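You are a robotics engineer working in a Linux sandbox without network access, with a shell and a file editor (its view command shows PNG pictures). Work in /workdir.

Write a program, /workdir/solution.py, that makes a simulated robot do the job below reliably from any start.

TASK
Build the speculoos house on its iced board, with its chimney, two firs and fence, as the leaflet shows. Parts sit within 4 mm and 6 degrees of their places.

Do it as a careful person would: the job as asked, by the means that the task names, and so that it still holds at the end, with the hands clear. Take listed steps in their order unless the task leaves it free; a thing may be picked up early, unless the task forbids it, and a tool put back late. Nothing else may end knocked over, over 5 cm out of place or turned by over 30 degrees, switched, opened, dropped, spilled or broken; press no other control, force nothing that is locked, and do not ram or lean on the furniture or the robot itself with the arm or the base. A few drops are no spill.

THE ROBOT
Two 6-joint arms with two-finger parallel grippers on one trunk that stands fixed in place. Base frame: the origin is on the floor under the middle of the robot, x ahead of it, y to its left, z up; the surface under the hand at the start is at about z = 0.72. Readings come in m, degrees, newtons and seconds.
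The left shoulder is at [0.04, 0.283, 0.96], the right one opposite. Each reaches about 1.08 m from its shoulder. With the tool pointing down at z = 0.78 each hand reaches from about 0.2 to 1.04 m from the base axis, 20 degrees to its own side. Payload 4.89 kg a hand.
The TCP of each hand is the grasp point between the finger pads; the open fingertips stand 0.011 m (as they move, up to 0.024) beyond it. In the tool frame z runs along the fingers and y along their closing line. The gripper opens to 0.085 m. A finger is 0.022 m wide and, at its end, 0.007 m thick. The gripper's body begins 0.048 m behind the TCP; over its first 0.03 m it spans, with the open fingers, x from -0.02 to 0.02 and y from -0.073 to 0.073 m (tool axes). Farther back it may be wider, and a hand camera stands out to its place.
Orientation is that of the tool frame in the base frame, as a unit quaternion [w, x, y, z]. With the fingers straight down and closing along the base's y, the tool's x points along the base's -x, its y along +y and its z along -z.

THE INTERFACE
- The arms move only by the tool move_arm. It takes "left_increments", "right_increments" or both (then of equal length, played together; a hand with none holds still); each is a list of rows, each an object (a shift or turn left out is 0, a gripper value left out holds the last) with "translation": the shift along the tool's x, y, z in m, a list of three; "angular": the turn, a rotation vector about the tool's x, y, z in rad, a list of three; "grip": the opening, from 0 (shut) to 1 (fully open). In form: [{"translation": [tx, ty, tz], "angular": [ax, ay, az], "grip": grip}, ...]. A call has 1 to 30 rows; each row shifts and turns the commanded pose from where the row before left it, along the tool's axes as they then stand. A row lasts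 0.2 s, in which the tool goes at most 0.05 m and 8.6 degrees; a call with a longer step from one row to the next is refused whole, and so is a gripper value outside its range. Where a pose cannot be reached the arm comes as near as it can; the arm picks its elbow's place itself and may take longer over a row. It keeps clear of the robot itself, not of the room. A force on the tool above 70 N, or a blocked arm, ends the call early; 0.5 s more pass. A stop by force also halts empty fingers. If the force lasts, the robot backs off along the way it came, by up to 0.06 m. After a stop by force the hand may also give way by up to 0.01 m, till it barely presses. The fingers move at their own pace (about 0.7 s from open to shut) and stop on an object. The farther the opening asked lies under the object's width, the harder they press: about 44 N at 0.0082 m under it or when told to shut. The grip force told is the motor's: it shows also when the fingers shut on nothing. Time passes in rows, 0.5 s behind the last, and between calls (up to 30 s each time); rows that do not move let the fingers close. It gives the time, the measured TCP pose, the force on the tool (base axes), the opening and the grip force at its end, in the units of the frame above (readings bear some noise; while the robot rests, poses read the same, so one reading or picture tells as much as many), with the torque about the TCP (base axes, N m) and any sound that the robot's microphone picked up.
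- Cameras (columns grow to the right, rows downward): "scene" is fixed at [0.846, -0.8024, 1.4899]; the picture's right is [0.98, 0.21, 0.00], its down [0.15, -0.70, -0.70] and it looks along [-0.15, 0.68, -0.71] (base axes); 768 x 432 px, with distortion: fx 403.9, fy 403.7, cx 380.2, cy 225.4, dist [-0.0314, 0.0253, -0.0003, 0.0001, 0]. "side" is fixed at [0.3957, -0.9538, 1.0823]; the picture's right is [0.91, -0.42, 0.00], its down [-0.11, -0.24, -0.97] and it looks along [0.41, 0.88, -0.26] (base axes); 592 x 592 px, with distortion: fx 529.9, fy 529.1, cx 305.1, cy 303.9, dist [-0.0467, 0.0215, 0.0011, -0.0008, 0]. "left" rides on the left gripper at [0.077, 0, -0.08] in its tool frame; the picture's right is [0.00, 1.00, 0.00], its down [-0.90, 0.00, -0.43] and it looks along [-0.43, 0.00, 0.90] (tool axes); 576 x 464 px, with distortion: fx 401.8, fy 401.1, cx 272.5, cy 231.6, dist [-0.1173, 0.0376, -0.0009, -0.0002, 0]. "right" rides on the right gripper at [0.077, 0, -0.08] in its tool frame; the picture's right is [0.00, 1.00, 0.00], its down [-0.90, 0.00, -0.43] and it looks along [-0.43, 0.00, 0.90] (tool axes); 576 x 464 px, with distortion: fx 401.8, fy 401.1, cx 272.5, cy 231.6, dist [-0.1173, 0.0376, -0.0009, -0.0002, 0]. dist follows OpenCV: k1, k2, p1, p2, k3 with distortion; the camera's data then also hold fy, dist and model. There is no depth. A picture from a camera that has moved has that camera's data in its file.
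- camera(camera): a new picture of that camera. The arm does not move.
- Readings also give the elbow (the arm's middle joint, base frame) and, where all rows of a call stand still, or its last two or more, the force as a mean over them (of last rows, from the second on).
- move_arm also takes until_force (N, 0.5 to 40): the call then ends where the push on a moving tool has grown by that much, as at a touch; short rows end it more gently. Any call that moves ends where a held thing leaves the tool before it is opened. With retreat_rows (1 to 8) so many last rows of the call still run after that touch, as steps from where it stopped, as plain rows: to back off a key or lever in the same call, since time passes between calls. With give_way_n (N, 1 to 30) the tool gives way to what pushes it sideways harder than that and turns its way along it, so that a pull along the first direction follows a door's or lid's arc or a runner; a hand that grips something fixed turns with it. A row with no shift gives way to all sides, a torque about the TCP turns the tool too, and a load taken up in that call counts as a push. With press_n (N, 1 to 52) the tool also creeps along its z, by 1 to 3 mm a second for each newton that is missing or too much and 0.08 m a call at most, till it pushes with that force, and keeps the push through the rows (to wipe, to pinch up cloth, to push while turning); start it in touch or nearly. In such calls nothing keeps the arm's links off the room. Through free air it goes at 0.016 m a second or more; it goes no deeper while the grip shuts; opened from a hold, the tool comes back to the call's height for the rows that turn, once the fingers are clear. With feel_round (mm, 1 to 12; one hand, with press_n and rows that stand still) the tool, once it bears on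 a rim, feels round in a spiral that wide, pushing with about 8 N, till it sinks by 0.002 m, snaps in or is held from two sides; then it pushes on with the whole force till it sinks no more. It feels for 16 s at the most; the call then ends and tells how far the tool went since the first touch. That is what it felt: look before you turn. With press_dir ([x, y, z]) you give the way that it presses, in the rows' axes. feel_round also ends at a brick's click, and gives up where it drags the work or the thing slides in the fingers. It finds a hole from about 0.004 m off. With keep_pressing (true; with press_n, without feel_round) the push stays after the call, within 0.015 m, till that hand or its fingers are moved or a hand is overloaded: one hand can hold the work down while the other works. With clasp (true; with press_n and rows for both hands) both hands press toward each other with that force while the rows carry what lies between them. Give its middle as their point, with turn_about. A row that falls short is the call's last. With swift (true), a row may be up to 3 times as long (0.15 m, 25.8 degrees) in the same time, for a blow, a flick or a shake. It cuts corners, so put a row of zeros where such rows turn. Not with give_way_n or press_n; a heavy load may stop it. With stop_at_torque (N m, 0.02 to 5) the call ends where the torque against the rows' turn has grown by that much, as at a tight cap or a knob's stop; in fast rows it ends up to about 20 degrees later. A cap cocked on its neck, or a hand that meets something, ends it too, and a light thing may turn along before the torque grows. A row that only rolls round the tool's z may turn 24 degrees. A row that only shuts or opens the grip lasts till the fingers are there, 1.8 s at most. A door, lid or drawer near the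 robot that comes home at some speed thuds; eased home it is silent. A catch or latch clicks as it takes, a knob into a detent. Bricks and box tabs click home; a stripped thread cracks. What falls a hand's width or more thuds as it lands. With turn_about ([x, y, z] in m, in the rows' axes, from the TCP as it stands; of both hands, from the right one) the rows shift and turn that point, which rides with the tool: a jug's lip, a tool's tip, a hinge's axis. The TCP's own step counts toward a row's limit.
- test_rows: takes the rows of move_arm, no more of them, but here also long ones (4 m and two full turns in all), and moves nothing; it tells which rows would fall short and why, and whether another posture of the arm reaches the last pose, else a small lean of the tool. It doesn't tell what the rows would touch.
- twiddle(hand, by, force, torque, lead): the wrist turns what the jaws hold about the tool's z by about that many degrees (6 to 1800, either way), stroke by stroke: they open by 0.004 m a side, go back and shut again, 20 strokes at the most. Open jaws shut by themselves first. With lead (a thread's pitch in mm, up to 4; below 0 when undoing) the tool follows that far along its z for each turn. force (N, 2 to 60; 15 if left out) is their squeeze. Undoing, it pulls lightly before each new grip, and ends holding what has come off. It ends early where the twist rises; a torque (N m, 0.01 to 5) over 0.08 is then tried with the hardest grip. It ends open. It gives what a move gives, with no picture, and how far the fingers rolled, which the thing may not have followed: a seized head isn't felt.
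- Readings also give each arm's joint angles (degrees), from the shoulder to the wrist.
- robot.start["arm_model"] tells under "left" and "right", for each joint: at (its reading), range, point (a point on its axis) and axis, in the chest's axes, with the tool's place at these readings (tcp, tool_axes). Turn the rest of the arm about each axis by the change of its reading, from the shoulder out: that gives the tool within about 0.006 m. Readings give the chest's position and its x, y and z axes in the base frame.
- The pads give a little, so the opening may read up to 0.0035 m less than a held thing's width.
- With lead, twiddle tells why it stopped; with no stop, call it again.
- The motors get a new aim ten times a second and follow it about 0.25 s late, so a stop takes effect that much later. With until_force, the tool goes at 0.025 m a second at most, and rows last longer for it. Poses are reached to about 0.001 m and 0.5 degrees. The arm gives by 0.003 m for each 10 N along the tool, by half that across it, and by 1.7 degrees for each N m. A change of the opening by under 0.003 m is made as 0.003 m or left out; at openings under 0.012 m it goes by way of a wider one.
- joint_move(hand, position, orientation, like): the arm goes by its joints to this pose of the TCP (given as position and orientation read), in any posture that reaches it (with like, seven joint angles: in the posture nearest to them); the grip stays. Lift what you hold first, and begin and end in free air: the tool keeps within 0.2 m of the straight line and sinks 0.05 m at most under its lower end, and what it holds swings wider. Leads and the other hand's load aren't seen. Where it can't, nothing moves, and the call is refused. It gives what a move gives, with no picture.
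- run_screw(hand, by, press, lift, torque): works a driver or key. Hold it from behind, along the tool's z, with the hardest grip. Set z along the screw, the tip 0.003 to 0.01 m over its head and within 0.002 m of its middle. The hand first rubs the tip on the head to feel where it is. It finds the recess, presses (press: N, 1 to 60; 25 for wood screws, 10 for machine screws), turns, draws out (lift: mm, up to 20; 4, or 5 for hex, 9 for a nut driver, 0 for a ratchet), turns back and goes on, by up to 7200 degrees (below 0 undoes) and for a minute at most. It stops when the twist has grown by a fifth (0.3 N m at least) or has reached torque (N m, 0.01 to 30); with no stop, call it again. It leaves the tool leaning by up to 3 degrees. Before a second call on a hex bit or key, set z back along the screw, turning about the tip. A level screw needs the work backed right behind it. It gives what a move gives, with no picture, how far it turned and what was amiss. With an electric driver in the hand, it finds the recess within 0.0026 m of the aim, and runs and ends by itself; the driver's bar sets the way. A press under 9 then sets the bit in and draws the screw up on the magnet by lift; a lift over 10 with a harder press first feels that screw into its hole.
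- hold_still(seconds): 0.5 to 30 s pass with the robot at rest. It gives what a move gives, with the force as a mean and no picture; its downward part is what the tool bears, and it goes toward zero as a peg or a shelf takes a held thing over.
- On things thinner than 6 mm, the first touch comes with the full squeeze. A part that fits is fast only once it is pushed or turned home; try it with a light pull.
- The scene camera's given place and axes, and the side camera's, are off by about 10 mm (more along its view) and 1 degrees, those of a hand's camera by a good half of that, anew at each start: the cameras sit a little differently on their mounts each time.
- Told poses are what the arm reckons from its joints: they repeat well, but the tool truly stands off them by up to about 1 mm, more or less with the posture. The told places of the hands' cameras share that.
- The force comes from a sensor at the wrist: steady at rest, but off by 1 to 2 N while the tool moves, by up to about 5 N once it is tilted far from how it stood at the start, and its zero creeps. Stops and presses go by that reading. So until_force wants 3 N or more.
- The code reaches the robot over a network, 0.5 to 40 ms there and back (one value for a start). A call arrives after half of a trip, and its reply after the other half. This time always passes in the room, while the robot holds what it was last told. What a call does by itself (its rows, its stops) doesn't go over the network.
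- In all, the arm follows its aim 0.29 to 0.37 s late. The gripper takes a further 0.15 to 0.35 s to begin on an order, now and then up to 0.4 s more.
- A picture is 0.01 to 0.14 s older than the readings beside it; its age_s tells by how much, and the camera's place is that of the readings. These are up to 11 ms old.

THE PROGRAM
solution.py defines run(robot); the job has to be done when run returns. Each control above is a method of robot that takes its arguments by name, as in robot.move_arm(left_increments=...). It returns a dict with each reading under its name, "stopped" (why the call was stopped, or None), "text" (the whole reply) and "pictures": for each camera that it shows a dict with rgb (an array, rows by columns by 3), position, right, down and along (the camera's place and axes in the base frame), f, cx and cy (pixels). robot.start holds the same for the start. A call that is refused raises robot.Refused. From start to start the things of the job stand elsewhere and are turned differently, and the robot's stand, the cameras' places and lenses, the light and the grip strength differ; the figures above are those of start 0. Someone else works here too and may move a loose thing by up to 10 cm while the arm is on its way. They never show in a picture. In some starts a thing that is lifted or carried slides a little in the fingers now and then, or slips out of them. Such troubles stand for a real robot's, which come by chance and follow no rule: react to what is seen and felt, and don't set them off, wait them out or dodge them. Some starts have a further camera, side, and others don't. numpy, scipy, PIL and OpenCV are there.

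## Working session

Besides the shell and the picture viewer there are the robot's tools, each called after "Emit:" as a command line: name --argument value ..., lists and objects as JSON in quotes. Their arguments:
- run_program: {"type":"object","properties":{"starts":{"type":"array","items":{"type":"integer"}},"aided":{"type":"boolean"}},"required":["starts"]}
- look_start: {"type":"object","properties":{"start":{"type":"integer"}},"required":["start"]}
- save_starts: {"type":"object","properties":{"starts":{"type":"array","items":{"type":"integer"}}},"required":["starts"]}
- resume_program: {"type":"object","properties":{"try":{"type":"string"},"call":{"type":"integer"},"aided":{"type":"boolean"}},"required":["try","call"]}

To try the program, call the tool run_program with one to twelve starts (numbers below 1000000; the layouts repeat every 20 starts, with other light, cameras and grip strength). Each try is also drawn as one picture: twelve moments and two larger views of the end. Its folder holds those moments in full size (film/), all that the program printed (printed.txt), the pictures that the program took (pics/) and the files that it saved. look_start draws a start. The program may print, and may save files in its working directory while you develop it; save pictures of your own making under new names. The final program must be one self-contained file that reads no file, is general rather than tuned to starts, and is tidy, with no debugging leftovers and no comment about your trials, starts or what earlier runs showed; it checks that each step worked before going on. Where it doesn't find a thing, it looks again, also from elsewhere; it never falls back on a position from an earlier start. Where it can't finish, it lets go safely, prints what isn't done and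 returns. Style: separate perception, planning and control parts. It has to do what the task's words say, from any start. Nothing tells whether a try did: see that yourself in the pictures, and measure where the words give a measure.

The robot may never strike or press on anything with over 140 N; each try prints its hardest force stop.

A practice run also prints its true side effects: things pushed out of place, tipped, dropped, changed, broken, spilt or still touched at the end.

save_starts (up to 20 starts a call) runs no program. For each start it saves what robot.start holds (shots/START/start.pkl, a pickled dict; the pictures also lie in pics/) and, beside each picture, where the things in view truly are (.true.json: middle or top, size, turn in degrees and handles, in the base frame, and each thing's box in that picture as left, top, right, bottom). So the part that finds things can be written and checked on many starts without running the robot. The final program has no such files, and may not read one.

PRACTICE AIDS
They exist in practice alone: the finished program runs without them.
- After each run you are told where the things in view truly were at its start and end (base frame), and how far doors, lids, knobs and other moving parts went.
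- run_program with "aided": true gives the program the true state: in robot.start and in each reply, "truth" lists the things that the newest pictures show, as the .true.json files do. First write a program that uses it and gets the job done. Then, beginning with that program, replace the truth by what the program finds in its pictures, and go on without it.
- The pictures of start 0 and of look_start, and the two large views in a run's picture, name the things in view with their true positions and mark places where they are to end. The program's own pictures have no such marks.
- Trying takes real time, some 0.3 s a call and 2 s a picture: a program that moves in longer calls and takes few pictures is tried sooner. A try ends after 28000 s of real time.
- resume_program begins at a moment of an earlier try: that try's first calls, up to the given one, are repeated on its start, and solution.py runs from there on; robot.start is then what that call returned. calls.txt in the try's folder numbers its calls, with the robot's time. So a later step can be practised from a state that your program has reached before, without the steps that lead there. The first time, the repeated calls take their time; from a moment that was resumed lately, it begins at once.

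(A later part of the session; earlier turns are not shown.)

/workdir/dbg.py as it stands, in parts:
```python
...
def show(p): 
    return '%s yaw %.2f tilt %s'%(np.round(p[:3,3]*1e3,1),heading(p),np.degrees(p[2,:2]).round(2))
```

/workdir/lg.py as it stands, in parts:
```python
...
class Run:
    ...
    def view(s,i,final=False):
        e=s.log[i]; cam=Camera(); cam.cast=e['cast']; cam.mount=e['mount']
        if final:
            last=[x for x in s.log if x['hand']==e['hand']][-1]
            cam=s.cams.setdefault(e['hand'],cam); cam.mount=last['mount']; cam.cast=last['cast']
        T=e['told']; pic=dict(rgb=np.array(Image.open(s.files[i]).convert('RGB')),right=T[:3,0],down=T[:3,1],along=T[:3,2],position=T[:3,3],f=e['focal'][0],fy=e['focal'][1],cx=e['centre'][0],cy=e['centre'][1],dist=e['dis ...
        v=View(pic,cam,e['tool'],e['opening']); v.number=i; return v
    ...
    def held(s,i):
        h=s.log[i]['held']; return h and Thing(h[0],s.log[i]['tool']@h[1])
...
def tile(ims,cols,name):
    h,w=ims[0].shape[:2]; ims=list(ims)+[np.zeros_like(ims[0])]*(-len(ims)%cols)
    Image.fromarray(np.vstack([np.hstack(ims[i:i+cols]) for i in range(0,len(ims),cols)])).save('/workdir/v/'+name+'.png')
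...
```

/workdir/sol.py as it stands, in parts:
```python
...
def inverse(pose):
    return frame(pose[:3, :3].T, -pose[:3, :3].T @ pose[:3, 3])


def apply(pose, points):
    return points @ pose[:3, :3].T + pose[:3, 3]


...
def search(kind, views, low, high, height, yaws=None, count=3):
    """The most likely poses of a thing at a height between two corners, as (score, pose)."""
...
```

Emit:
run_program --starts '[160,161,162,163,164,165,167,169,171,174,176,177]' --aided true

```text
start 160: the program ran to its end; ended at 1058 s after 681 calls; force stops 0; side effects: none; picture: runs/017_start160/film.png
truly, at the start (base frame, m): iced cake board middle [0.696, -0.039, 0.731], turned 90.0 degrees; door gable middle [0.83, 0.261, 0.791], turned -88.0 degrees; window gable middle [0.88, 0.262, 0.791], turned -88.0 degrees; biscuit side wall middle [0.78, 0.259, 0.767], turned -88.0 degrees; biscuit fence middle [0.673, 0.3, 0.749], turned -88.0 degrees; biscuit roof half middle [0.707, -0.395, 0.741], turned -90.0 degrees; forked fir half middle [0.772, -0.29, 0.766], turned -90.0 degrees; pointed fir half middle [0.872, -0.29, 0.773], turned -90.0 degrees; biscuit side wall middle [0.73, 0.257, 0.767], turned -88.0 degrees; biscuit fence middle [0.677, 0.209, 0.749], turned -88.0 degrees; biscuit roof half middle [0.894, -0.41, 0.741], turned -34.0 degrees; forked fir half middle [0.722, -0.29, 0.766], turned -90.0 degrees; pointed fir half middle [0.822, -0.29, 0.773], turned -90.0 degrees; biscuit chimney middle [0.609, -0.392, 0.742], turned -52.0 degrees; biscuit roof rack middle [0.772, -0.345, 0.731], turned -90.0 degrees; red napkin middle [0.748, -0.572, 0.736], its own corners [[0.732, -0.508, 0.722], [0.689, -0.604, 0.74], [0.731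, -0.711, 0.716], [0.844, -0.55, 0.721]], 32% lying open
truly, at the end (base frame, m): iced cake board middle [0.696, -0.039, 0.731], turned 90.0 degrees; door gable middle [0.708, -0.039, 0.794], turned -90.0 degrees; window gable middle [0.628, -0.038, 0.794], turned -90.0 degrees; biscuit side wall middle [0.668, 0.004, 0.77], turned 0.0 degrees; biscuit fence middle [0.774, 0.023, 0.752], turned -90.0 degrees; biscuit roof half middle [0.669, 0.004, 0.835], turned 90.0 degrees; forked fir half middle [0.697, -0.157, 0.769], turned 89.0 degrees; pointed fir half middle [0.696, -0.156, 0.776], turned 0.0 degrees; biscuit side wall middle [0.668, -0.082, 0.77], turned 0.0 degrees; biscuit fence middle [0.774, -0.1, 0.752], turned -90.0 degrees; biscuit roof half middle [0.669, -0.081, 0.835], turned -90.0 degrees; forked fir half middle [0.667, 0.08, 0.769], turned 90.0 degrees; pointed fir half middle [0.667, 0.079, 0.776], turned 0.0 degrees; biscuit chimney middle [0.669, -0.039, 0.873], turned 90.0 degrees

cpu 45 s, robot 1058 s, 97 pictures

start 161: the program ran to its end; ended at 2412 s after 1588 calls; force stops 0; side effects: none; picture: runs/017_start161/film.png
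truly, at the start (base frame, m): iced cake board middle [0.746, 0.063, 0.731], turned -93.0 degrees; door gable middle [0.781, 0.365, 0.791], turned -88.0 degrees; window gable middle [0.831, 0.367, 0.791], turned -88.0 degrees; biscuit side wall middle [0.731, 0.363, 0.767], turned -88.0 degrees; biscuit fence middle [0.624, 0.405, 0.749], turned -88.0 degrees; biscuit roof half middle [0.652, -0.31, 0.741], turned -90.0 degrees; forked fir half middle [0.718, -0.205, 0.766], turned -90.0 degrees; pointed fir half middle [0.818, -0.205, 0.773], turned -90.0 degrees; biscuit side wall middle [0.681, 0.361, 0.767], turned -88.0 degrees; biscuit fence middle [0.628, 0.313, 0.749], turned -88.0 degrees; biscuit roof half middle [0.782, -0.31, 0.741], turned -90.0 degrees; forked fir half middle [0.668, -0.205, 0.766], turned -90.0 degrees; pointed fir half middle [0.768, -0.205, 0.773], turned -90.0 degrees; biscuit chimney middle [0.627, -0.171, 0.751], turned 93.0 degrees; biscuit roof rack middle [0.718, -0.26, 0.731], turned -90.0 degrees; biscuit wall rack middle [0.726, 0.363, 0.731], turned -88.0 degrees
truly, at the end (base frame, m): iced cake board middle [0.746, 0.063, 0.731], turned -93.0 degrees; door gable middle [0.831, 0.368, 0.791], turned 92.0 degrees; window gable middle [0.629, 0.485, 0.746], turned -164.0 degrees; biscuit side wall middle [0.731, 0.363, 0.767], turned -88.0 degrees; biscuit fence middle [0.624, 0.403, 0.749], turned -87.0 degrees; biscuit roof half middle [0.652, -0.31, 0.741], turned -90.0 degrees; forked fir half middle [0.718, -0.205, 0.766], turned -90.0 degrees; pointed fir half middle [0.818, -0.205, 0.773], turned -90.0 degrees; biscuit side wall middle [0.682, 0.361, 0.767], turned -87.0 degrees; biscuit fence middle [0.628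, 0.313, 0.749], turned -88.0 degrees; biscuit roof half middle [0.782, -0.31, 0.741], turned -90.0 degrees; forked fir half middle [0.668, -0.205, 0.766], turned -90.0 degrees; pointed fir half middle [0.768, -0.205, 0.773], turned -90.0 degrees; biscuit chimney middle [0.627, -0.171, 0.751], turned 93.0 degrees
Stopped, because the door gable could not be built in. Not built in: door gable, window gable, side wall, roof, chimney, forked fir, pointed fir, fenc
cpu 262 s, robot 2412 s, 267 pictures

start 162: the program ran to its end; ended at 1116 s after 766 calls; force stops 0; side effects: none; picture: runs/017_start162/film.png
truly, at the start (base frame, m): iced cake board middle [0.707, -0.005, 0.731], turned -88.0 degrees; door gable middle [0.723, 0.313, 0.791], turned -89.0 degrees; window gable middle [0.773, 0.314, 0.791], turned -89.0 degrees; biscuit side wall middle [0.673, 0.312, 0.767], turned -89.0 degrees; biscuit fence middle [0.567, 0.356, 0.749], turned -89.0 degrees; biscuit roof half middle [0.581, -0.346, 0.741], turned 110.0 degrees; forked fir half middle [0.672, -0.24, 0.766], turned -90.0 degrees; pointed fir half middle [0.772, -0.24, 0.773], turned -90.0 degrees; biscuit side wall middle [0.623, 0.311, 0.767], turned -89.0 degrees; biscuit fence middle [0.569, 0.264, 0.749], turned -89.0 degrees; biscuit roof half middle [0.8, -0.365, 0.741], turned 60.0 degrees; forked fir half middle [0.622, -0.24, 0.766], turned -90.0 degrees; pointed fir half middle [0.722, -0.24, 0.773], turned -90.0 degrees; biscuit chimney middle [0.587, -0.246, 0.751], turned 177.0 degrees; biscuit roof rack middle [0.672, -0.295, 0.731], turned -90.0 degrees; biscuit wall rack middle [0.668, 0.312, 0.731], turned -89.0 degrees
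truly, at the end (base frame, m): iced cake board middle [0.707, -0.005, 0.731], turned -88.0 degrees; door gable middle [0.695, -0.006, 0.794], turned 92.0 degrees; window gable middle [0.775, -0.004, 0.794], turned 92.0 degrees; biscuit side wall middle [0.736, -0.047, 0.77], turned -178.0 degrees; biscuit fence middle [0.627, 0.055, 0.752], turned 92.0 degrees; biscuit roof half middle [0.733, 0.037, 0.835], turned 92.0 degrees; forked fir half middle [0.741, -0.122, 0.769], turned -88.0 degrees; pointed fir half middle [0.742, -0.122, 0.776], turned -178.0 degrees; biscuit side wall middle [0.733, 0.038, 0.77], turned -178.0 degrees; biscuit fence middle [0.631, -0.07, 0.752], turned -88.0 degrees; biscuit roof half middle [0.736, -0.047, 0.835], turned -88.0 degrees; forked fir half middle [0.704, 0.113, 0.769], turned -88.0 degrees; pointed fir half middle [0.704, 0.113, 0.776], turned -178.0 degrees; biscuit chimney middle [0.736, -0.005, 0.873], turned -88.0 degrees; yellow t-shirt middle [0.661, 0.555, 0.755], its own corners (two of the hem, then the upper outer ends) [[0.574, 0.534, 0.729], [0.655, 0.519, 0.722], [0.739, 0.484, 0.721], [0.62, 0.639, 0.727]], the middle of its top edge [0.746, 0.59, 0.731], 21% lying open; red napkin middle [0.648, -0.522, 0.736], its own corners [[0.632, -0.458, 0.722], [0.589, -0.554, 0.74], [0.631, -0.661, 0.716], [0.744, -0.5, 0.721]], 32% lying open

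cpu 45 s, robot 1116 s, 97 pictures

start 163: the program ran to its end; ended at 1260 s after 861 calls; force stops 0; side effects: none; picture: runs/017_start163/film.png
truly, at the start (base frame, m): iced cake board middle [0.609, 0.056, 0.731], turned 146.0 degrees; door gable middle [0.727, 0.35, 0.791], turned -90.0 degrees; window gable middle [0.777, 0.35, 0.791], turned -90.0 degrees; biscuit side wall middle [0.677, 0.35, 0.767], turned -90.0 degrees; biscuit fence middle [0.572, 0.396, 0.749], turned -90.0 degrees; biscuit roof half middle [0.518, -0.28, 0.74], turned 136.0 degrees; forked fir half middle [0.672, -0.19, 0.766], turned -90.0 degrees; pointed fir half middle [0.772, -0.19, 0.773], turned -90.0 degrees; biscuit side wall middle [0.627, 0.35, 0.767], turned -90.0 degrees; biscuit fence middle [0.572, 0.304, 0.749], turned -90.0 degrees; biscuit roof half middle [0.817, -0.31, 0.74], turned -70.0 degrees; forked fir half middle [0.622, -0.19, 0.766], turned -90.0 degrees; pointed fir half middle [0.722, -0.19, 0.773], turned -90.0 degrees; biscuit chimney middle [0.53, -0.171, 0.746], turned -20.0 degrees; biscuit roof rack middle [0.672, -0.245, 0.731], turned -90.0 degrees; biscuit wall rack middle [0.672, 0.35, 0.731], turned -90.0 degrees
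truly, at the end (base frame, m): iced cake board middle [0.609, 0.056, 0.731], turned 146.0 degrees; door gable middle [0.616, 0.066, 0.794], turned 146.0 degrees; window gable middle [0.571, -0.001, 0.794], turned 146.0 degrees; biscuit side wall middle [0.63, 0.008, 0.77], turned -124.0 degrees; biscuit fence middle [0.602, 0.155, 0.752], turned 146.0 degrees; biscuit roof half middle [0.559, 0.056, 0.835], turned 146.0 degrees; forked fir half middle [0.708, -0.01, 0.769], turned 146.0 degrees; pointed fir half middle [0.708, -0.01, 0.776], turned -125.0 degrees; biscuit side wall middle [0.558, 0.056, 0.77], turned -124.0 degrees; biscuit fence middle [0.704, 0.086, 0.752], turned 146.0 degrees; biscuit roof half middle [0.629, 0.009, 0.835], turned -34.0 degrees; forked fir half middle [0.494, 0.097, 0.769], turned 146.0 degrees; pointed fir half middle [0.495, 0.098, 0.776], turned -124.0 degrees; biscuit chimney middle [0.594, 0.033, 0.873], turned 146.0 degrees; red napkin middle [0.648, -0.472, 0.736], its own corners [[0.632, -0.408, 0.722], [0.589, -0.504, 0.74], [0.631, -0.611, 0.716], [0.744, -0.45, 0.721]], 32% lying open

cpu 65 s, robot 1260 s, 118 pictures

start 164: the program ran to its end; ended at 1101 s after 712 calls; force stops 0; side effects: none; picture: runs/017_start164/film.png
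truly, at the start (base frame, m): iced cake board middle [0.603, -0.03, 0.731], turned 86.0 degrees; door gable middle [0.734, 0.268, 0.791], turned -89.0 degrees; window gable middle [0.784, 0.269, 0.791], turned -89.0 degrees; biscuit side wall middle [0.684, 0.267, 0.767], turned -89.0 degrees; biscuit fence middle [0.578, 0.31, 0.749], turned -89.0 degrees; biscuit roof half middle [0.617, -0.393, 0.741], turned -86.0 degrees; forked fir half middle [0.675, -0.284, 0.766], turned -86.0 degrees; pointed fir half middle [0.775, -0.278, 0.773], turned -86.0 degrees; biscuit side wall middle [0.634, 0.266, 0.767], turned -89.0 degrees; biscuit fence middle [0.58, 0.218, 0.749], turned -89.0 degrees; biscuit roof half middle [0.747, -0.385, 0.741], turned -86.0 degrees; forked fir half middle [0.625, -0.287, 0.766], turned -86.0 degrees; pointed fir half middle [0.725, -0.281, 0.773], turned -86.0 degrees; biscuit chimney middle [0.482, -0.322, 0.742], turned -47.0 degrees; biscuit roof rack middle [0.679, -0.339, 0.731], turned -86.0 degrees; biscuit wall rack middle [0.679, 0.267, 0.731], turned -89.0 degrees
truly, at the end (base frame, m): iced cake board middle [0.603, -0.03, 0.731], turned 86.0 degrees; door gable middle [0.615, -0.031, 0.794], turned -94.0 degrees; window gable middle [0.536, -0.026, 0.794], turned -94.0 degrees; biscuit side wall middle [0.573, -0.072, 0.77], turned -3.0 degrees; biscuit fence middle [0.677, -0.098, 0.752], turned 86.0 degrees; biscuit roof half middle [0.573, -0.071, 0.835], turned -94.0 degrees; forked fir half middle [0.58, 0.089, 0.769], turned 86.0 degrees; pointed fir half middle [0.58, 0.09, 0.776], turned -4.0 degrees; biscuit side wall middle [0.579, 0.014, 0.77], turned -4.0 degrees; biscuit fence middle [0.685, 0.027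, 0.752], turned -93.0 degrees; biscuit roof half middle [0.578, 0.013, 0.835], turned 86.0 degrees; forked fir half middle [0.595, -0.148, 0.769], turned 86.0 degrees; pointed fir half middle [0.595, -0.148, 0.776], turned -4.0 degrees; biscuit chimney middle [0.576, -0.029, 0.873], turned 86.0 degrees; yellow t-shirt middle [0.661, 0.505, 0.755], its own corners (two of the hem, then the upper outer ends) [[0.574, 0.484, 0.729], [0.655, 0.469, 0.722], [0.739, 0.434, 0.721], [0.62, 0.589, 0.727]], the middle of its top edge [0.746, 0.54, 0.731], 21% lying open

cpu 47 s, robot 1101 s, 99 pictures

start 165: the program ran to its end; ended at 1180 s after 776 calls; force stops 0; side effects: none; picture: runs/017_start165/film.png
truly, at the start (base frame, m): iced cake board middle [0.577, -0.195, 0.731], turned 0.0 degrees; door gable middle [0.724, 0.167, 0.791], turned -90.0 degrees; window gable middle [0.774, 0.167, 0.791], turned -90.0 degrees; biscuit side wall middle [0.674, 0.166, 0.767], turned -90.0 degrees; biscuit fence middle [0.569, 0.212, 0.749], turned -90.0 degrees; biscuit roof half middle [0.546, -0.481, 0.741], turned -110.0 degrees; forked fir half middle [0.667, -0.379, 0.766], turned -91.0 degrees; pointed fir half middle [0.767, -0.381, 0.773], turned -91.0 degrees; biscuit side wall middle [0.624, 0.166, 0.767], turned -90.0 degrees; biscuit fence middle [0.569, 0.12, 0.749], turned -90.0 degrees; biscuit roof half middle [0.767, -0.491, 0.741], turned 5.0 degrees; forked fir half middle [0.617, -0.378, 0.766], turned -91.0 degrees; pointed fir half middle [0.717, -0.38, 0.773], turned -91.0 degrees; biscuit chimney middle [0.532, -0.361, 0.746], turned -14.0 degrees; biscuit wall rack middle [0.669, 0.166, 0.731], turned -90.0 degrees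; biscuit roof rack middle [0.666, -0.434, 0.731], turned -91.0 degrees
truly, at the end (base frame, m): iced cake board middle [0.577, -0.195, 0.731], turned 0.0 degrees; door gable middle [0.577, -0.206, 0.794], turned 1.0 degrees; window gable middle [0.576, -0.126, 0.794], turned 1.0 degrees; biscuit side wall middle [0.619, -0.165, 0.77], turned -90.0 degrees; biscuit fence middle [0.515, -0.273, 0.752], turned 0.0 degrees; biscuit roof half middle [0.534, -0.167, 0.835], turned -180.0 degrees; forked fir half middle [0.459, -0.196, 0.769], turned 0.0 degrees; pointed fir half middle [0.696, -0.162, 0.776], turned 91.0 degrees; biscuit side wall middle [0.534, -0.167, 0.77], turned -90.0 degrees; biscuit fence middle [0.64, -0.272, 0.752], turned -180.0 degrees; biscuit roof half middle [0.619, -0.167, 0.835], turned 0.0 degrees; forked fir half middle [0.696, -0.163, 0.769], turned 0.0 degrees; pointed fir half middle [0.459, -0.196, 0.776], turned 90.0 degrees; biscuit chimney middle [0.576, -0.166, 0.873], turned 0.0 degrees; yellow t-shirt middle [0.661, 0.405, 0.755], its own corners (two of the hem, then the upper outer ends) [[0.574, 0.384, 0.729], [0.655, 0.369, 0.722], [0.739, 0.334, 0.721], [0.62, 0.489, 0.727]], the middle of its top edge [0.746, 0.44, 0.731], 21% lying open

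cpu 50 s, robot 1180 s, 105 pictures

start 167: the program ran to its end; ended at 1075 s after 732 calls; force stops 0; side effects: none; picture: runs/017_start167/film.png
truly, at the start (base frame, m): iced cake board middle [0.753, 0.065, 0.731], turned -83.0 degrees; door gable middle [0.877, 0.35, 0.791], turned -90.0 degrees; window gable middle [0.927, 0.35, 0.791], turned -90.0 degrees; biscuit side wall middle [0.827, 0.35, 0.767], turned -90.0 degrees; biscuit fence middle [0.722, 0.396, 0.749], turned -90.0 degrees; biscuit roof half middle [0.755, -0.302, 0.741], turned -93.0 degrees; forked fir half middle [0.825, -0.201, 0.766], turned -93.0 degrees; pointed fir half middle [0.925, -0.205, 0.773], turned -93.0 degrees; biscuit side wall middle [0.777, 0.35, 0.767], turned -90.0 degrees; biscuit fence middle [0.722, 0.304, 0.749], turned -90.0 degrees; biscuit roof half middle [0.885, -0.309, 0.741], turned -93.0 degrees; forked fir half middle [0.775, -0.198, 0.766], turned -93.0 degrees; pointed fir half middle [0.875, -0.203, 0.773], turned -93.0 degrees; biscuit chimney middle [0.739, -0.192, 0.751], turned 26.0 degrees; biscuit wall rack middle [0.822, 0.35, 0.731], turned -90.0 degrees; yellow t-shirt middle [0.811, 0.605, 0.755], its own corners (two of the hem, then the upper outer ends) [[0.724, 0.584, 0.729], [0.805, 0.569, 0.722], [0.889, 0.534, 0.721], [0.77, 0.689, 0.727]], the middle of its top edge [0.896, 0.64, 0.731], 21% lying open
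truly, at the end (base frame, m): iced cake board middle [0.753, 0.065, 0.731], turned -83.0 degrees; door gable middle [0.742, 0.063, 0.794], turned 97.0 degrees; window gable middle [0.821, 0.073, 0.794], turned 97.0 degrees; biscuit side wall middle [0.787, 0.025, 0.77], turned -173.0 degrees; biscuit fence middle [0.669, 0.118, 0.752], turned 97.0 degrees; biscuit roof half middle [0.775, 0.11, 0.835], turned 97.0 degrees; forked fir half middle [0.739, 0.182, 0.769], turned -83.0 degrees; pointed fir half middle [0.797, -0.048, 0.776], turned -173.0 degrees; biscuit side wall middle [0.777, 0.111, 0.77], turned -173.0 degrees; biscuit fence middle [0.683, -0.007, 0.752], turned 96.0 degrees; biscuit roof half middle [0.786, 0.026, 0.835], turned -83.0 degrees; forked fir half middle [0.797, -0.049, 0.769], turned -83.0 degrees; pointed fir half middle [0.739, 0.182, 0.776], turned -173.0 degrees; biscuit chimney middle [0.781, 0.068, 0.873], turned 97.0 degrees

cpu 49 s, robot 1075 s, 104 pictures

start 169: the program ran to its end; ended at 1014 s after 663 calls; force stops 0; side effects: none; picture: runs/017_start169/film.png
truly, at the start (base frame, m): iced cake board middle [0.789, -0.002, 0.731], turned -88.0 degrees; door gable middle [0.825, 0.287, 0.791], turned -94.0 degrees; window gable middle [0.875, 0.284, 0.791], turned -94.0 degrees; biscuit side wall middle [0.776, 0.29, 0.767], turned -94.0 degrees; biscuit fence middle [0.674, 0.343, 0.749], turned -94.0 degrees; biscuit roof half middle [0.627, -0.367, 0.74], turned 118.0 degrees; forked fir half middle [0.772, -0.24, 0.766], turned -90.0 degrees; pointed fir half middle [0.872, -0.24, 0.773], turned -90.0 degrees; biscuit side wall middle [0.726, 0.294, 0.767], turned -94.0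 degrees; biscuit fence middle [0.668, 0.252, 0.749], turned -94.0 degrees; biscuit roof half middle [0.837, -0.345, 0.741], turned -90.0 degrees; forked fir half middle [0.722, -0.24, 0.766], turned -90.0 degrees; pointed fir half middle [0.822, -0.24, 0.773], turned -90.0 degrees; biscuit chimney middle [0.669, -0.24, 0.751], turned -90.0 degrees; biscuit wall rack middle [0.771, 0.291, 0.731], turned -94.0 degrees; biscuit roof rack middle [0.772, -0.295, 0.731], turned -90.0 degrees
truly, at the end (base frame, m): iced cake board middle [0.789, -0.002, 0.731], turned -88.0 degrees; door gable middle [0.778, -0.003, 0.794], turned 92.0 degrees; window gable middle [0.858, 0.0, 0.794], turned 92.0 degrees; biscuit side wall middle [0.816, 0.041, 0.77], turned -178.0 degrees; biscuit fence middle [0.71, 0.057, 0.752], turned 92.0 degrees; biscuit roof half middle [0.814, 0.041, 0.835], turned 92.0 degrees; forked fir half middle [0.823, -0.119, 0.769], turned -87.0 degrees; pointed fir half middle [0.824, -0.12, 0.776], turned -178.0 degrees; biscuit side wall middle [0.819, -0.044, 0.77], turned -178.0 degrees; biscuit fence middle [0.714, -0.068, 0.752], turned 92.0 degrees; biscuit roof half middle [0.818, -0.044, 0.835], turned -88.0 degrees; forked fir half middle [0.786, 0.116, 0.769], turned -88.0 degrees; pointed fir half middle [0.787, 0.116, 0.776], turned -178.0 degrees; biscuit chimney middle [0.818, -0.001, 0.873], turned -88.0 degrees

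cpu 46 s, robot 1014 s, 98 pictures

start 171: the program ran to its end; ended at 697 s after 466 calls; force stops 0; side effects: none; picture: runs/017_start171/film.png
truly, at the start (base frame, m): iced cake board middle [0.782, -0.09, 0.731], turned -99.0 degrees; door gable middle [0.823, 0.222, 0.791], turned -85.0 degrees; window gable middle [0.873, 0.227, 0.791], turned -85.0 degrees; biscuit side wall middle [0.773, 0.217, 0.767], turned -85.0 degrees; biscuit fence middle [0.664, 0.253, 0.749], turned -85.0 degrees; biscuit roof half middle [0.603, -0.451, 0.739], turned 120.0 degrees; forked fir half middle [0.772, -0.34, 0.766], turned -90.0 degrees; pointed fir half middle [0.872, -0.34, 0.773], turned -90.0 degrees; biscuit side wall middle [0.723, 0.213, 0.767], turned -85.0 degrees; biscuit fence middle [0.673, 0.162, 0.749], turned -85.0 degrees; biscuit roof half middle [0.753, -0.484, 0.741], turned 96.0 degrees; forked fir half middle [0.722, -0.34, 0.766], turned -90.0 degrees; pointed fir half middle [0.822, -0.34, 0.773], turned -90.0 degrees; biscuit chimney middle [0.657, -0.306, 0.751], turned -113.0 degrees; biscuit roof rack middle [0.772, -0.395, 0.731], turned -90.0 degrees; red napkin middle [0.748, -0.622, 0.736], its own corners [[0.732, -0.558, 0.722], [0.689, -0.654, 0.74], [0.731, -0.761, 0.716], [0.844, -0.6, 0.721]], 32% lying open
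truly, at the end (base frame, m): iced cake board middle [0.783, -0.09, 0.731], turned -99.0 degrees; door gable middle [0.771, -0.087, 0.794], turned -99.0 degrees; window gable middle [0.85, -0.1, 0.794], turned -99.0 degrees; biscuit side wall middle [0.818, -0.052, 0.77], turned -9.0 degrees; biscuit fence middle [0.664, 0.253, 0.749], turned -85.0 degrees; biscuit roof half middle [0.817, -0.052, 0.835], turned 81.0 degrees; forked fir half middle [0.772, -0.34, 0.766], turned -90.0 degrees; pointed fir half middle [0.872, -0.34, 0.773], turned -90.0 degrees; biscuit side wall middle [0.805, -0.137, 0.77], turned 171.0 degrees; biscuit fence middle [0.673, 0.162, 0.749], turned -85.0 degrees; biscuit roof half middle [0.805, -0.135, 0.835], turned -99.0 degrees; forked fir half middle [0.722, -0.34, 0.766], turned -90.0 degrees; pointed fir half middle [0.822, -0.34, 0.773], turned -90.0 degrees; biscuit chimney middle [0.603, -0.326, 0.731], turned 93.0 degrees
Stopped, because the chimney fell and was not found. Not built in: chimney, forked fir, pointed fir, fence.
cpu 45 s, robot 697 s, 67 pictures

start 174: the program ran to its end; ended at 1103 s after 725 calls; force stops 0; side effects: none; picture: runs/017_start174/film.png
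truly, at the start (base frame, m): iced cake board middle [0.592, -0.133, 0.731], turned 2.0 degrees; door gable middle [0.73, 0.114, 0.791], turned -87.0 degrees; window gable middle [0.779, 0.116, 0.791], turned -87.0 degrees; biscuit side wall middle [0.68, 0.111, 0.767], turned -87.0 degrees; biscuit fence middle [0.572, 0.152, 0.749], turned -87.0 degrees; biscuit roof half middle [0.56, -0.514, 0.741], turned -101.0 degrees; forked fir half middle [0.669, -0.396, 0.766], turned -90.0 degrees; pointed fir half middle [0.769, -0.397, 0.773], turned -90.0 degrees; biscuit side wall middle [0.63, 0.108, 0.767], turned -87.0 degrees; biscuit fence middle [0.577, 0.06, 0.749], turned -87.0 degrees; biscuit roof half middle [0.789, -0.515, 0.741], turned 110.0 degrees; forked fir half middle [0.619, -0.396, 0.766], turned -90.0 degrees; pointed fir half middle [0.719, -0.396, 0.773], turned -90.0 degrees; biscuit chimney middle [0.543, -0.371, 0.751], turned -41.0 degrees; biscuit roof rack middle [0.669, -0.451, 0.731], turned -90.0 degrees; biscuit wall rack middle [0.675, 0.111, 0.731], turned -87.0 degrees
truly, at the end (base frame, m): iced cake board middle [0.592, -0.133, 0.731], turned 2.0 degrees; door gable middle [0.593, -0.145, 0.794], turned 2.0 degrees; window gable middle [0.59, -0.065, 0.794], turned 2.0 degrees; biscuit side wall middle [0.635, -0.104, 0.77], turned -88.0 degrees; biscuit fence middle [0.658, -0.208, 0.752], turned 2.0 degrees; biscuit roof half middle [0.634, -0.102, 0.835], turned 2.0 degrees; forked fir half middle [0.71, -0.098, 0.769], turned 2.0 degrees; pointed fir half middle [0.709, -0.097, 0.776], turned 92.0 degrees; biscuit side wall middle [0.55, -0.107, 0.77], turned -88.0 degrees; biscuit fence middle [0.533, -0.213,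 0.752], turned 2.0 degrees; biscuit roof half middle [0.55, -0.108, 0.835], turned -178.0 degrees; forked fir half middle [0.475, -0.137, 0.769], turned 2.0 degrees; pointed fir half middle [0.475, -0.136, 0.776], turned 92.0 degrees; biscuit chimney middle [0.592, -0.104, 0.873], turned 2.0 degrees; yellow t-shirt middle [0.661, 0.405, 0.755], its own corners (two of the hem, then the upper outer ends) [[0.574, 0.384, 0.729], [0.655, 0.369, 0.722], [0.739, 0.334, 0.721], [0.62, 0.489, 0.727]], the middle of its top edge [0.746, 0.44, 0.731], 21% lying open

cpu 46 s, robot 1103 s, 97 pictures

start 176: the program ran to its end; ended at 1040 s after 700 calls; force stops 0; side effects: none; picture: runs/017_start176/film.png
truly, at the start (base frame, m): iced cake board middle [0.751, 0.04, 0.731], turned 177.0 degrees; door gable middle [0.875, 0.351, 0.791], turned -82.0 degrees; window gable middle [0.924, 0.358, 0.791], turned -82.0 degrees; biscuit side wall middle [0.825, 0.345, 0.767], turned -82.0 degrees; biscuit fence middle [0.715, 0.376, 0.749], turned -82.0 degrees; biscuit roof half middle [0.653, -0.288, 0.739], turned -103.0 degrees; forked fir half middle [0.819, -0.175, 0.766], turned -92.0 degrees; pointed fir half middle [0.919, -0.178, 0.773], turned -92.0 degrees; biscuit side wall middle [0.776, 0.338, 0.767], turned -82.0 degrees; biscuit fence middle [0.727, 0.285, 0.749], turned -82.0 degrees; biscuit roof half middle [0.907, -0.304, 0.741], turned -14.0 degrees; forked fir half middle [0.769, -0.174, 0.766], turned -92.0 degrees; pointed fir half middle [0.869, -0.177, 0.773], turned -92.0 degrees; biscuit chimney middle [0.716, -0.172, 0.751], turned -92.0 degrees; biscuit roof rack middle [0.817, -0.23, 0.731], turned -92.0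 degrees; biscuit wall rack middle [0.82, 0.344, 0.731], turned -82.0 degrees
truly, at the end (base frame, m): iced cake board middle [0.751, 0.04, 0.731], turned 177.0 degrees; door gable middle [0.751, 0.052, 0.794], turned -4.0 degrees; window gable middle [0.746, -0.028, 0.794], turned -4.0 degrees; biscuit side wall middle [0.791, 0.009, 0.77], turned -94.0 degrees; biscuit fence middle [0.816, 0.115, 0.752], turned 176.0 degrees; biscuit roof half middle [0.707, 0.017, 0.835], turned 176.0 degrees; forked fir half middle [0.631, 0.018, 0.769], turned 176.0 degrees; pointed fir half middle [0.869, 0.034, 0.776], turned -93.0 degrees; biscuit side wall middle [0.706, 0.014, 0.77], turned -93.0 degrees; biscuit fence middle [0.693, 0.122, 0.752], turned -3.0 degrees; biscuit roof half middle [0.791, 0.01, 0.835], turned -4.0 degrees; forked fir half middle [0.869, 0.034, 0.769], turned 177.0 degrees; pointed fir half middle [0.631, 0.018, 0.776], turned -94.0 degrees; biscuit chimney middle [0.749, 0.012, 0.873], turned -4.0 degrees

cpu 47 s, robot 1040 s, 98 pictures

start 177: the program ran to its end; ended at 1066 s after 695 calls; force stops 0; side effects: none; picture: runs/017_start177/film.png
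truly, at the start (base frame, m): iced cake board middle [0.846, -0.08, 0.731], turned -87.0 degrees; door gable middle [0.877, 0.2, 0.791], turned -90.0 degrees; window gable middle [0.927, 0.2, 0.791], turned -90.0 degrees; biscuit side wall middle [0.827, 0.2, 0.767], turned -90.0 degrees; biscuit fence middle [0.722, 0.246, 0.749], turned -90.0 degrees; biscuit roof half middle [0.7, -0.456, 0.741], turned 105.0 degrees; forked fir half middle [0.822, -0.34, 0.766], turned -90.0 degrees; pointed fir half middle [0.922, -0.34, 0.773], turned -90.0 degrees; biscuit side wall middle [0.777, 0.2, 0.767], turned -90.0 degrees; biscuit fence middle [0.722, 0.154, 0.749], turned -90.0 degrees; biscuit roof half middle [0.961, -0.496, 0.741], turned 178.0 degrees; forked fir half middle [0.772, -0.34, 0.766], turned -90.0 degrees; pointed fir half middle [0.872, -0.34, 0.773], turned -90.0 degrees; biscuit chimney middle [0.729, -0.325, 0.751], turned 41.0 degrees; biscuit roof rack middle [0.822, -0.395, 0.731], turned -90.0 degrees; red napkin middle [0.798, -0.622, 0.736], its own corners [[0.782, -0.558, 0.722], [0.739, -0.654, 0.74], [0.781, -0.761, 0.716], [0.894, -0.6, 0.721]], 32% lying open
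truly, at the end (base frame, m): iced cake board middle [0.846, -0.08, 0.731], turned -87.0 degrees; door gable middle [0.834, -0.08, 0.794], turned -86.0 degrees; window gable middle [0.914, -0.076, 0.794], turned -86.0 degrees; biscuit side wall middle [0.871, -0.036, 0.77], turned 3.0 degrees; biscuit fence middle [0.765, -0.021, 0.752], turned -88.0 degrees; biscuit roof half middle [0.871, -0.036, 0.835], turned 93.0 degrees; forked fir half middle [0.841, 0.038, 0.769], turned 93.0 degrees; pointed fir half middle [0.881, -0.196, 0.776], turned 3.0 degrees; biscuit side wall middle [0.876, -0.121, 0.77], turned -177.0 degrees; biscuit fence middle [0.771, -0.144, 0.752], turned -87.0 degrees; biscuit roof half middle [0.875, -0.12, 0.835], turned -87.0 degrees; forked fir half middle [0.882, -0.196, 0.769], turned 93.0 degrees; pointed fir half middle [0.841, 0.038, 0.776], turned 3.0 degrees; biscuit chimney middle [0.874, -0.078, 0.873], turned 93.0 degrees

cpu 47 s, robot 1066 s, 98 pictures
```

```bash
cd /workdir && mkdir -p keep/src_017 && cp src/*.py keep/src_017/ && grep -E "SETBACK|NOTE|!!" runs/017_*/trace.txt | grep -v start161 | cut -c10-200; echo; grep -vE "measure board|there |TRUE" runs/017_start161/trace.txt | sed -n '18,62p' | cut -c1-170
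```

```text
start163/trace.txt: 574.8    !! heard: thud
start163/trace.txt: 575.8 SETBACK Setback the chimney slipped out of the fingers
start163/trace.txt: 590.0 NOTE unfound # chimney [57, 58, 59] [ 534.7 -173.   698.8] y-19.9 t[15.  -0.2]  err [190.  50. -11.] tilt 15/90 yaw 14
start163/trace.txt: 609.9 NOTE found # chimney [60, 61, 62] [ 328.  -233.6  719.7] y-33.9 t[ -5. -51.]  err [-0.  1.  2.] tilt 51/90 yaw 0
start163/trace.txt:1175.2 SETBACK Setback the fence does not sit right
start164/trace.txt:1040.0 SETBACK Setback the fence does not sit right
start164/trace.txt:1070.8 SETBACK Setback the fence sits in its place after all
start165/trace.txt: 275.6 SETBACK Setback the window gable does not sit right
start167/trace.txt: 993.9 SETBACK Setback the fence does not sit right
start171/trace.txt: 591.5    !! heard: thud
start171/trace.txt: 593.5 SETBACK Setback the chimney slipped out of the fingers
start171/trace.txt: 611.1 NOTE unfound # chimney [55, 56, 57] [ 655.8 -305.   698. ] y66.6 t[-0. -0.]  err [ 53.  21. -11.] tilt 0/90 yaw -26
start171/trace.txt: 632.3 NOTE unfound # chimney [58, 59, 60] [ 655.8 -305.   698. ] y66.6 t[-0. -0.]  err [ 53.  21. -11.] tilt 0/90 yaw -26
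start171/trace.txt: 662.0 NOTE unfound # chimney [61, 62, 63] [ 655.8 -305.   698. ] y66.6 t[-0. -0.]  err [ 53.  21. -11.] tilt 0/90 yaw -26
start171/trace.txt: 684.2 NOTE unfound # chimney [64, 65, 66] [ 655.8 -305.   698. ] y66.6 t[-0. -0.]  err [ 53.  21. -11.] tilt 0/90 yaw -26
start171/trace.txt: 684.2 SETBACK STUCK the chimney fell and was not found

 111.2 cloth [  0.   0. 720.] y0.0 t[0. 0.]
 111.2 TAKE door gable left [777.5 365.3 730.9] y-87.4 t[0. 0.] spot [  0.   0. 100.] lean 0 w7
 126.7    measure door gable [16] [ 1.2  3.1 -0.2] [-0.   0.   0.1] 241/269 err [-0. -1.  2.] tilt 0/0 yaw 1
 131.1    measure door gable [16, 17] [-0.4 -0.5 -1. ] [ 0.  0. -0.] 377/402 err [-1. -0.  0.] tilt 0/0 yaw 1
 158.2    tries 0.4 2.8 1.4 0.2 0.1 2.3 16.2 grip True 6.8 mm 16.2 N
 175.2    held door gable 19 [ 0.2  0.8 -0. ] [-0.  -0.   0.3] 49/60
 188.8    felt off [ 0.4 -0.1  3.8] stopped sq 17.4
 200.5    measure door gable [20, 21] [0.7 0.1 1.5] [0. 0. 0.] 404/424 err [-1.  1.  1.] tilt 0/0 yaw 1
 200.5 PLACED
 200.5 TAKE window gable left [827.5 367.9 730.6] y-87.3 t[0. 0.] spot [  0.   0. 100.] lean 0 w7
 211.8    measure window gable [22] [1.9 2.8 0.2] [-0.  0.  0.] 230/262 err [-1. -1.  2.] tilt 0/0 yaw 1
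 215.2    measure window gable [22, 23] [-0.2 -0.2 -0.3] [ 0.  0. -0.] 354/380 err [-1. -1.  1.] tilt 0/0 yaw 1
 238.0    tries 0.4 1.0 2.8 0.7 3.7 grip True 6.8 mm 3.7 N
 253.1    held window gable 25 [ 0.2  1.  -0. ] [ 0.  -0.   0.3] 48/60
 266.2    felt off [ 0.5 -1.5  2.6] free sq 3.4
 278.0    measure window gable [26, 27] [ 0.1 -0.3  1.2] [-0.   0.   0.2] 387/406 err [-1.  1.  1.] tilt 0/0 yaw 1
 278.0 PLACED
 278.0 TAKE side wall left [677.8 360.6 730.3] y-87.8 t[ 0. -0.] spot [ 0.  0. 58.] lean 0 w7
 292.0    measure side wall [28] [-1.   2.1 -0.2] [0.  0.  0.3] 179/193 err [-1.  1.  2.] tilt 0/0 yaw 1
 296.2    measure side wall [28, 29] [-0.3  0.5 -1.1] [-0.   0.   0.1] 252/268 err [-1.  1.  1.] tilt 0/0 yaw 1
 317.6    tries 1.4 0.4 0.5 3.0 16.0 grip True 6.8 mm 16.0 N
 329.0    held side wall 31 [ 0.  -0.6 -0. ] [ 0.  -0.   0.3] 24/55
 348.3    felt off [ 0.8  0.6 39. ] stopped sq 15.9
 357.2    felt off [-0.2  0.6 39.5] stopped sq 15.7
 365.7    felt off [ 0.9  0.7 38.8] stopped sq 16.0
 375.3    felt off [ 0.2 -0.4 39.1] stopped sq 16.3
 383.2    felt off [ 1.8  1.1 39.2] stopped sq 15.5
 383.2 SETBACK Setback the side wall did not go in
 384.3 PUT BACK
 389.0    touch off [ 0.   1.2 -1.9] dF [-0.6  2.3 -3.3] sq 16.1
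 404.6    touch off [1.  0.2 5.8] dF [ 0.2  0.1 -0.5] sq 15.6
 409.8 INSPECT
 429.6    measure window gable [32, 33, 34] [-0.  0.  0.] [-0. -0.  0.] 0/573 err [ 184. -424.   47.] tilt 0/112 yaw 72
 429.6    review [32, 33, 34] missed ['window gable'] seated 2
 445.4 NOTE found # window gable [35, 36, 37] [732.3  64.3 732.8] y-92.2 t[ 0. -0.]  err [ 103. -421.   49.] tilt 0/112 yaw 72
 445.4 TAKE window gable left [732.3  64.3 732.8] y-92.2 t[ 0. -0.] spot [  0.   0. 100.] lean 0 w7
 465.5    measure window gable [38] [-0.8  0.1  0.8] [ 0.2 -0.1 -0. ] 206/224 err [ 103. -419.   49.] tilt 0/112 yaw 72
 469.8    measure window gable [38, 39] [ 0.5  0.1 -0.3] [-0.1 -0.2  0. ] 291/309 err [ 103. -419.   49.] tilt 0/112 yaw 72
 487.4    tries 1.6 2.5 3.0 16.3 grip True 6.8 mm 16.3 N
 501.7 SETBACK Setback the board was not where it had been
 502.9 PUT BACK
 518.7    touch off [ 0.2  0.4 23.3] dF [0.3 1.  0.9] sq 15.8
 524.1 INSPECT
 540.1    measure door gable [42, 43, 44] [ 0. -0. -0.] [-0. -0.  0.] 0/433 err [ -98. -304.    2.] tilt 0/0 yaw -4
 540.1    review [42, 43, 44] missed ['door gable'] seated 1
```

```bash
cd /workdir && python3 - <<'E'
from lg import *
r=Run('017_start161')
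for i in range(26,36):
    e=r.log[i]; print(i,e['time'],np.round(e['tool'][:3,3],3),[(t['name'][:6],t['centre'],t['yaw'],t['tilt']) for t in e['truth'] if 'gable' in t['name']])
E
awk '$1>=266 && $1<=350' runs/017_start161/trace.txt | cut -c1-150; python3 - <<'E'
import sys; sys.path.insert(0,'/workdir')
from lg import *
r=Run('017_start161'); ims=[]
for i in (26,27,28,29,30,31):
    im=cv2.resize(np.clip(r.view(i).rgb,0,255).astype(np.uint8),None,fx=.75,fy=.75); cv2.putText(im,str(i),(5,20),0,.7,(255,0,255),2); ims.append(im)
tile(ims,3,'a')
E
```

```text
26 273.7 [0.813 0.06  0.888] [('door g', [0.734, 0.064, 0.794], 87.0, 0), ('window', [0.814, 0.06, 0.794], 87.0, 0)]
27 278.0 [0.739 0.065 0.925] [('door g', [0.734, 0.064, 0.794], 87.0, 0), ('window', [0.814, 0.06, 0.794], 87.0, 0)]
28 292.0 [0.602 0.358 0.88 ] [('door g', [0.734, 0.064, 0.794], 87.0, 0), ('window', [0.814, 0.06, 0.794], 87.0, 0)]
29 296.2 [0.68  0.363 0.845] [('door g', [0.734, 0.064, 0.794], 87.0, 0), ('window', [0.814, 0.06, 0.794], 87.0, 0)]
30 325.4 [0.77  0.019 0.95 ] [('door g', [0.734, 0.064, 0.794], 87.0, 0), ('window', [0.814, 0.06, 0.794], 87.0, 0)]
31 329.0 [0.77  0.019 0.907] [('door g', [0.734, 0.064, 0.794], 87.0, 0), ('window', [0.814, 0.06, 0.794], 87.0, 0)]
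32 421.1 [0.773 0.093 0.99 ] [('door g', [0.734, 0.064, 0.794], 87.0, 0), ('window', [0.629, 0.485, 0.746], -164.0, 112)]
33 425.4 [0.704 0.063 0.99 ] [('door g', [0.734, 0.064, 0.794], 87.0, 0), ('window', [0.629, 0.485, 0.746], -164.0, 112)]
34 429.6 [0.785 0.061 0.99 ] [('door g', [0.734, 0.064, 0.794], 87.0, 0), ('window', [0.629, 0.485, 0.746], -164.0, 112)]
35 438.0 [0.821 0.096 0.939] [('door g', [0.734, 0.064, 0.794], 87.0, 0), ('window', [0.629, 0.485, 0.746], -164.0, 112)]
 266.2    felt off [ 0.5 -1.5  2.6] free sq 3.4
 278.0    measure board [26, 27] [ 0.6 -0.1 -1.7] [-0. -0.  0.] 282/299 
 278.0    measure window gable [26, 27] [ 0.1 -0.3  1.2] [-0.   0.   0.2] 387/406 err [-1.  1.  1.] tilt 0/0 yaw 1
 278.0 PLACED
 278.0 TAKE side wall left [677.8 360.6 730.3] y-87.8 t[ 0. -0.] spot [ 0.  0. 58.] lean 0 w7
 292.0    measure side wall [28] [-1.   2.1 -0.2] [0.  0.  0.3] 179/193 err [-1.  1.  2.] tilt 0/0 yaw 1
 296.2    there True 0.86
 296.2    measure side wall [28, 29] [-0.3  0.5 -1.1] [-0.   0.   0.1] 252/268 err [-1.  1.  1.] tilt 0/0 yaw 1
 317.6    tries 1.4 0.4 0.5 3.0 16.0 grip True 6.8 mm 16.0 N
 319.3    TRUE in hand side wall [ 1.2  0.2  0.3 -0. ]
 325.4    measure board [30] [ 0.4 -0.2 -0.4] [-0.  0. -0.] 188/188 
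 329.0    measure board [31] [-0.1  0.1  0. ] [-0.  0.  0.] 157/157 
 329.0    held side wall 31 [ 0.  -0.6 -0. ] [ 0.  -0.   0.3] 24/55
 348.3    felt off [ 0.8  0.6 39. ] stopped sq 15.9
```

View /workdir/v/a.png

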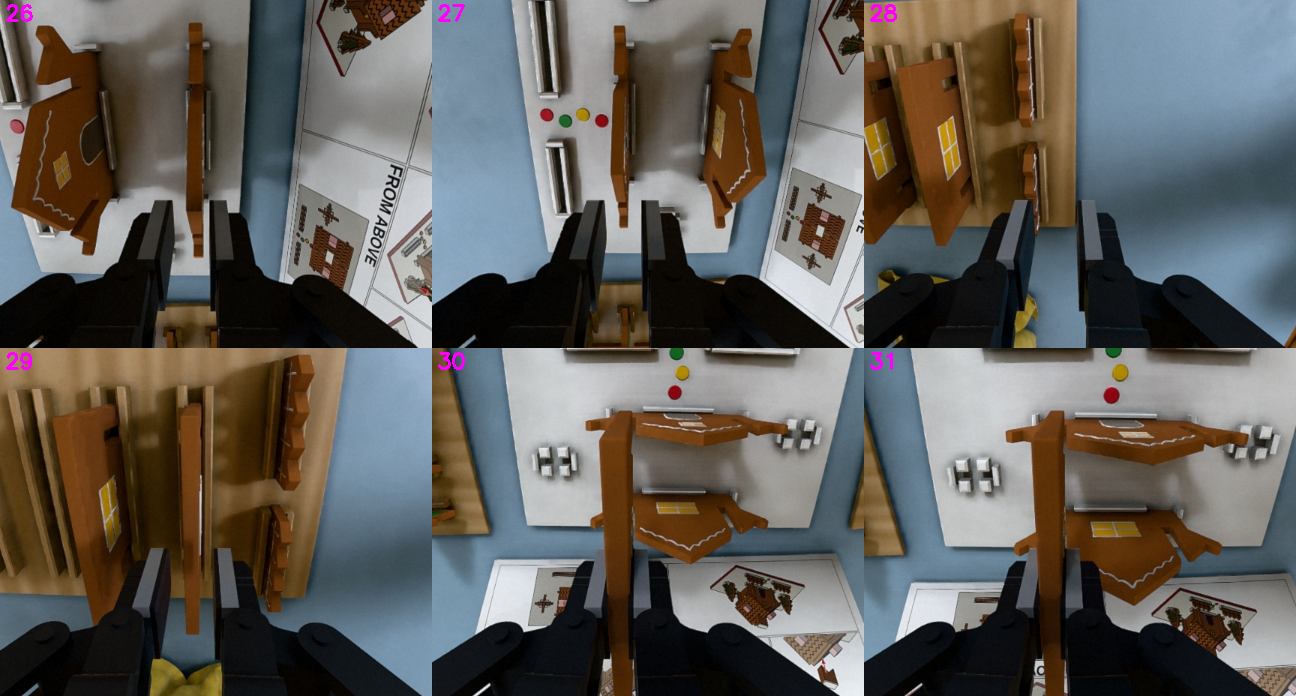

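```bash
cd /workdir && python3 - <<'E'
from lg import *
np.set_printoptions(suppress=True,precision=1)
r=Run('017_start161')
for i in (29,30,31,32):
    e=r.log[i]; B=[p for k,p,s in e['things'] if k=='board'][0]
    print(i,'tool in board',apply(inverse(B),e['tool'][:3,3])*1e3, 'believed held',r.held(i) and apply(inverse(B),r.held(i).centre)*1e3, 'B',show(B))
    for t in e['truth']:
        if 'gable' in t['name'] or 'side wall' in t['name'] or 'board' in t['name']: print('   ',t['name'],apply(inverse(B),np.array(t['centre']))*1e3,t['yaw'],t['tilt'],t.get('size'))
E
grep -n "" runs/017_start161/calls.txt | awk '$2>=328 && $2<=410' | awk '{printf "%s/%s/%s ",$1,$2,substr($4,1,4)}'; ls runs/017_start161/film
```

```text
29 tool in board [-296.4  -76.9  112.8] believed held None B [744.5  63.5 731.8] yaw -92.35 tilt [ 0. -0.]
    iced cake board [ 0.4  1.6 -0.8] -93.0 0 [0.32, 0.21, 0.023]
    door gable [ -0.1 -10.5  62.2] 87.0 0 [0.153, 0.007, 0.124]
    window gable [ 0.6 69.6 62.2] 87.0 0 [0.153, 0.007, 0.124]
    biscuit side wall [-298.7  -25.7   35.2] -88.0 0 [0.112, 0.007, 0.077]
    biscuit side wall [-294.7  -75.6   35.2] -88.0 0 [0.112, 0.007, 0.077]
30 tool in board [ 43.1  27.6 217.7] believed held [ 43.2  27.7 186.1] B [744.5  63.5 731.8] yaw -92.35 tilt [ 0. -0.]
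    iced cake board [ 0.4  1.6 -0.8] -93.0 0 [0.32, 0.21, 0.023]
    door gable [ -0.1 -10.5  62.2] 87.0 0 [0.153, 0.007, 0.124]
    window gable [ 0.6 69.6 62.2] 87.0 0 [0.153, 0.007, 0.124]
    biscuit side wall [-298.7  -25.7   35.2] -88.0 0 [0.112, 0.007, 0.077]
    biscuit side wall [ 43.5  26.3 186.2] 178.0 0 [0.112, 0.007, 0.077]
31 tool in board [ 42.9  28.  176.1] believed held [ 42.8  27.8 144.5] B [744.2  63.1 731.3] yaw -92.36 tilt [ 0. -0.]
    iced cake board [ 0.   1.8 -0.3] -93.0 0 [0.32, 0.21, 0.023]
    door gable [ -0.5 -10.2  62.7] 87.0 0 [0.153, 0.007, 0.124]
    window gable [ 0.2 69.9 62.7] 87.0 0 [0.153, 0.007, 0.124]
    biscuit side wall [-299.1  -25.5   35.7] -88.0 0 [0.112, 0.007, 0.077]
    biscuit side wall [ 43.   26.6 144.7] 177.0 0 [0.112, 0.007, 0.077]
32 tool in board [-30.7  27.4 258.5] believed held None B [744.3  63.2 731.4] yaw -92.35 tilt [ 0. -0.]
    iced cake board [ 0.1  1.7 -0.4] -93.0 0 [0.32, 0.21, 0.023]
    door gable [ -0.4 -10.4  62.6] 87.0 0 [0.153, 0.007, 0.124]
    window gable [-416.7 -132.5   14.6] -164.0 112 [0.153, 0.007, 0.124]
    biscuit side wall [-299.   -25.6   35.6] -88.0 0 [0.112, 0.007, 0.077]
    biscuit side wall [-295.   -74.5   35.6] -87.0 0 [0.112, 0.007, 0.077]
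222:222/328.0/move 223:223/329.0/hold 224:224/329.1/came 225:225/330.0/move 226:226/336.7/move 227:227/343.4/move 228:228/346.2/move 229:229/347.3/hold 230:230/348.3/hold 231:231/349.2/move 232:232/350.2/hold 233:233/351.2/hold 234:234/355.2/move 235:235/356.2/hold 236:236/357.2/hold 237:237/358.1/move 238:238/359.1/hold 239:239/363.6/move 240:240/364.6/hold 241:241/365.7/hold 242:242/366.5/move 243:243/367.5/hold 244:244/368.6/hold 245:245/369.6/hold 246:246/373.2/move 247:247/374.3/hold 248:248/375.3/hold 249:249/376.2/move 250:250/377.2/hold 251:251/381.2/move 252:252/382.2/hold 253:253/383.2/hold 254:254/384.3/hold 255:255/387.9/move 256:256/389.0/hold 257:257/390.1/move 258:258/393.6/move 259:259/394.6/hold 260:260/395.6/hold 261:261/397.5/move 262:262/403.6/move 263:263/404.6/hold 264:264/405.9/move 265:265/406.9/hold 266:266/408.2/move 267:267/409.8/move 00_0s.png
01_47s.png
02_127s.png
03_209s.png
04_324s.png
05_633s.png
06_787s.png
07_1080s.png
08_1336s.png
09_1646s.png
10_2245s.png
11_2412s.png
```

```bash
cd /workdir && python3 - <<'E'
import glob,re,collections
for d in sorted(glob.glob('runs/01[4567]_*')):
    kind=None; out=[]; cur=[]
    for l in open(d+'/trace.txt'):
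        m=re.search(r'TAKE (.*?) (left|right)',l)
        if m:
            if kind in('side wall','pointed fir') and cur and (len(cur)>1 or cur[0]>8): out.append((kind,cur))
            kind=m[1]; cur=[]
        m=re.search(r'felt off \[(.*)\]',l)
        if m: cur.append(float(m[1].split()[2]))
    if out: print(d[5:],out)
E
```

```text
Traceback (most recent call last):
  File "<stdin>", line 10, in <module>
ValueError: could not convert string to float: '4.5]'
```

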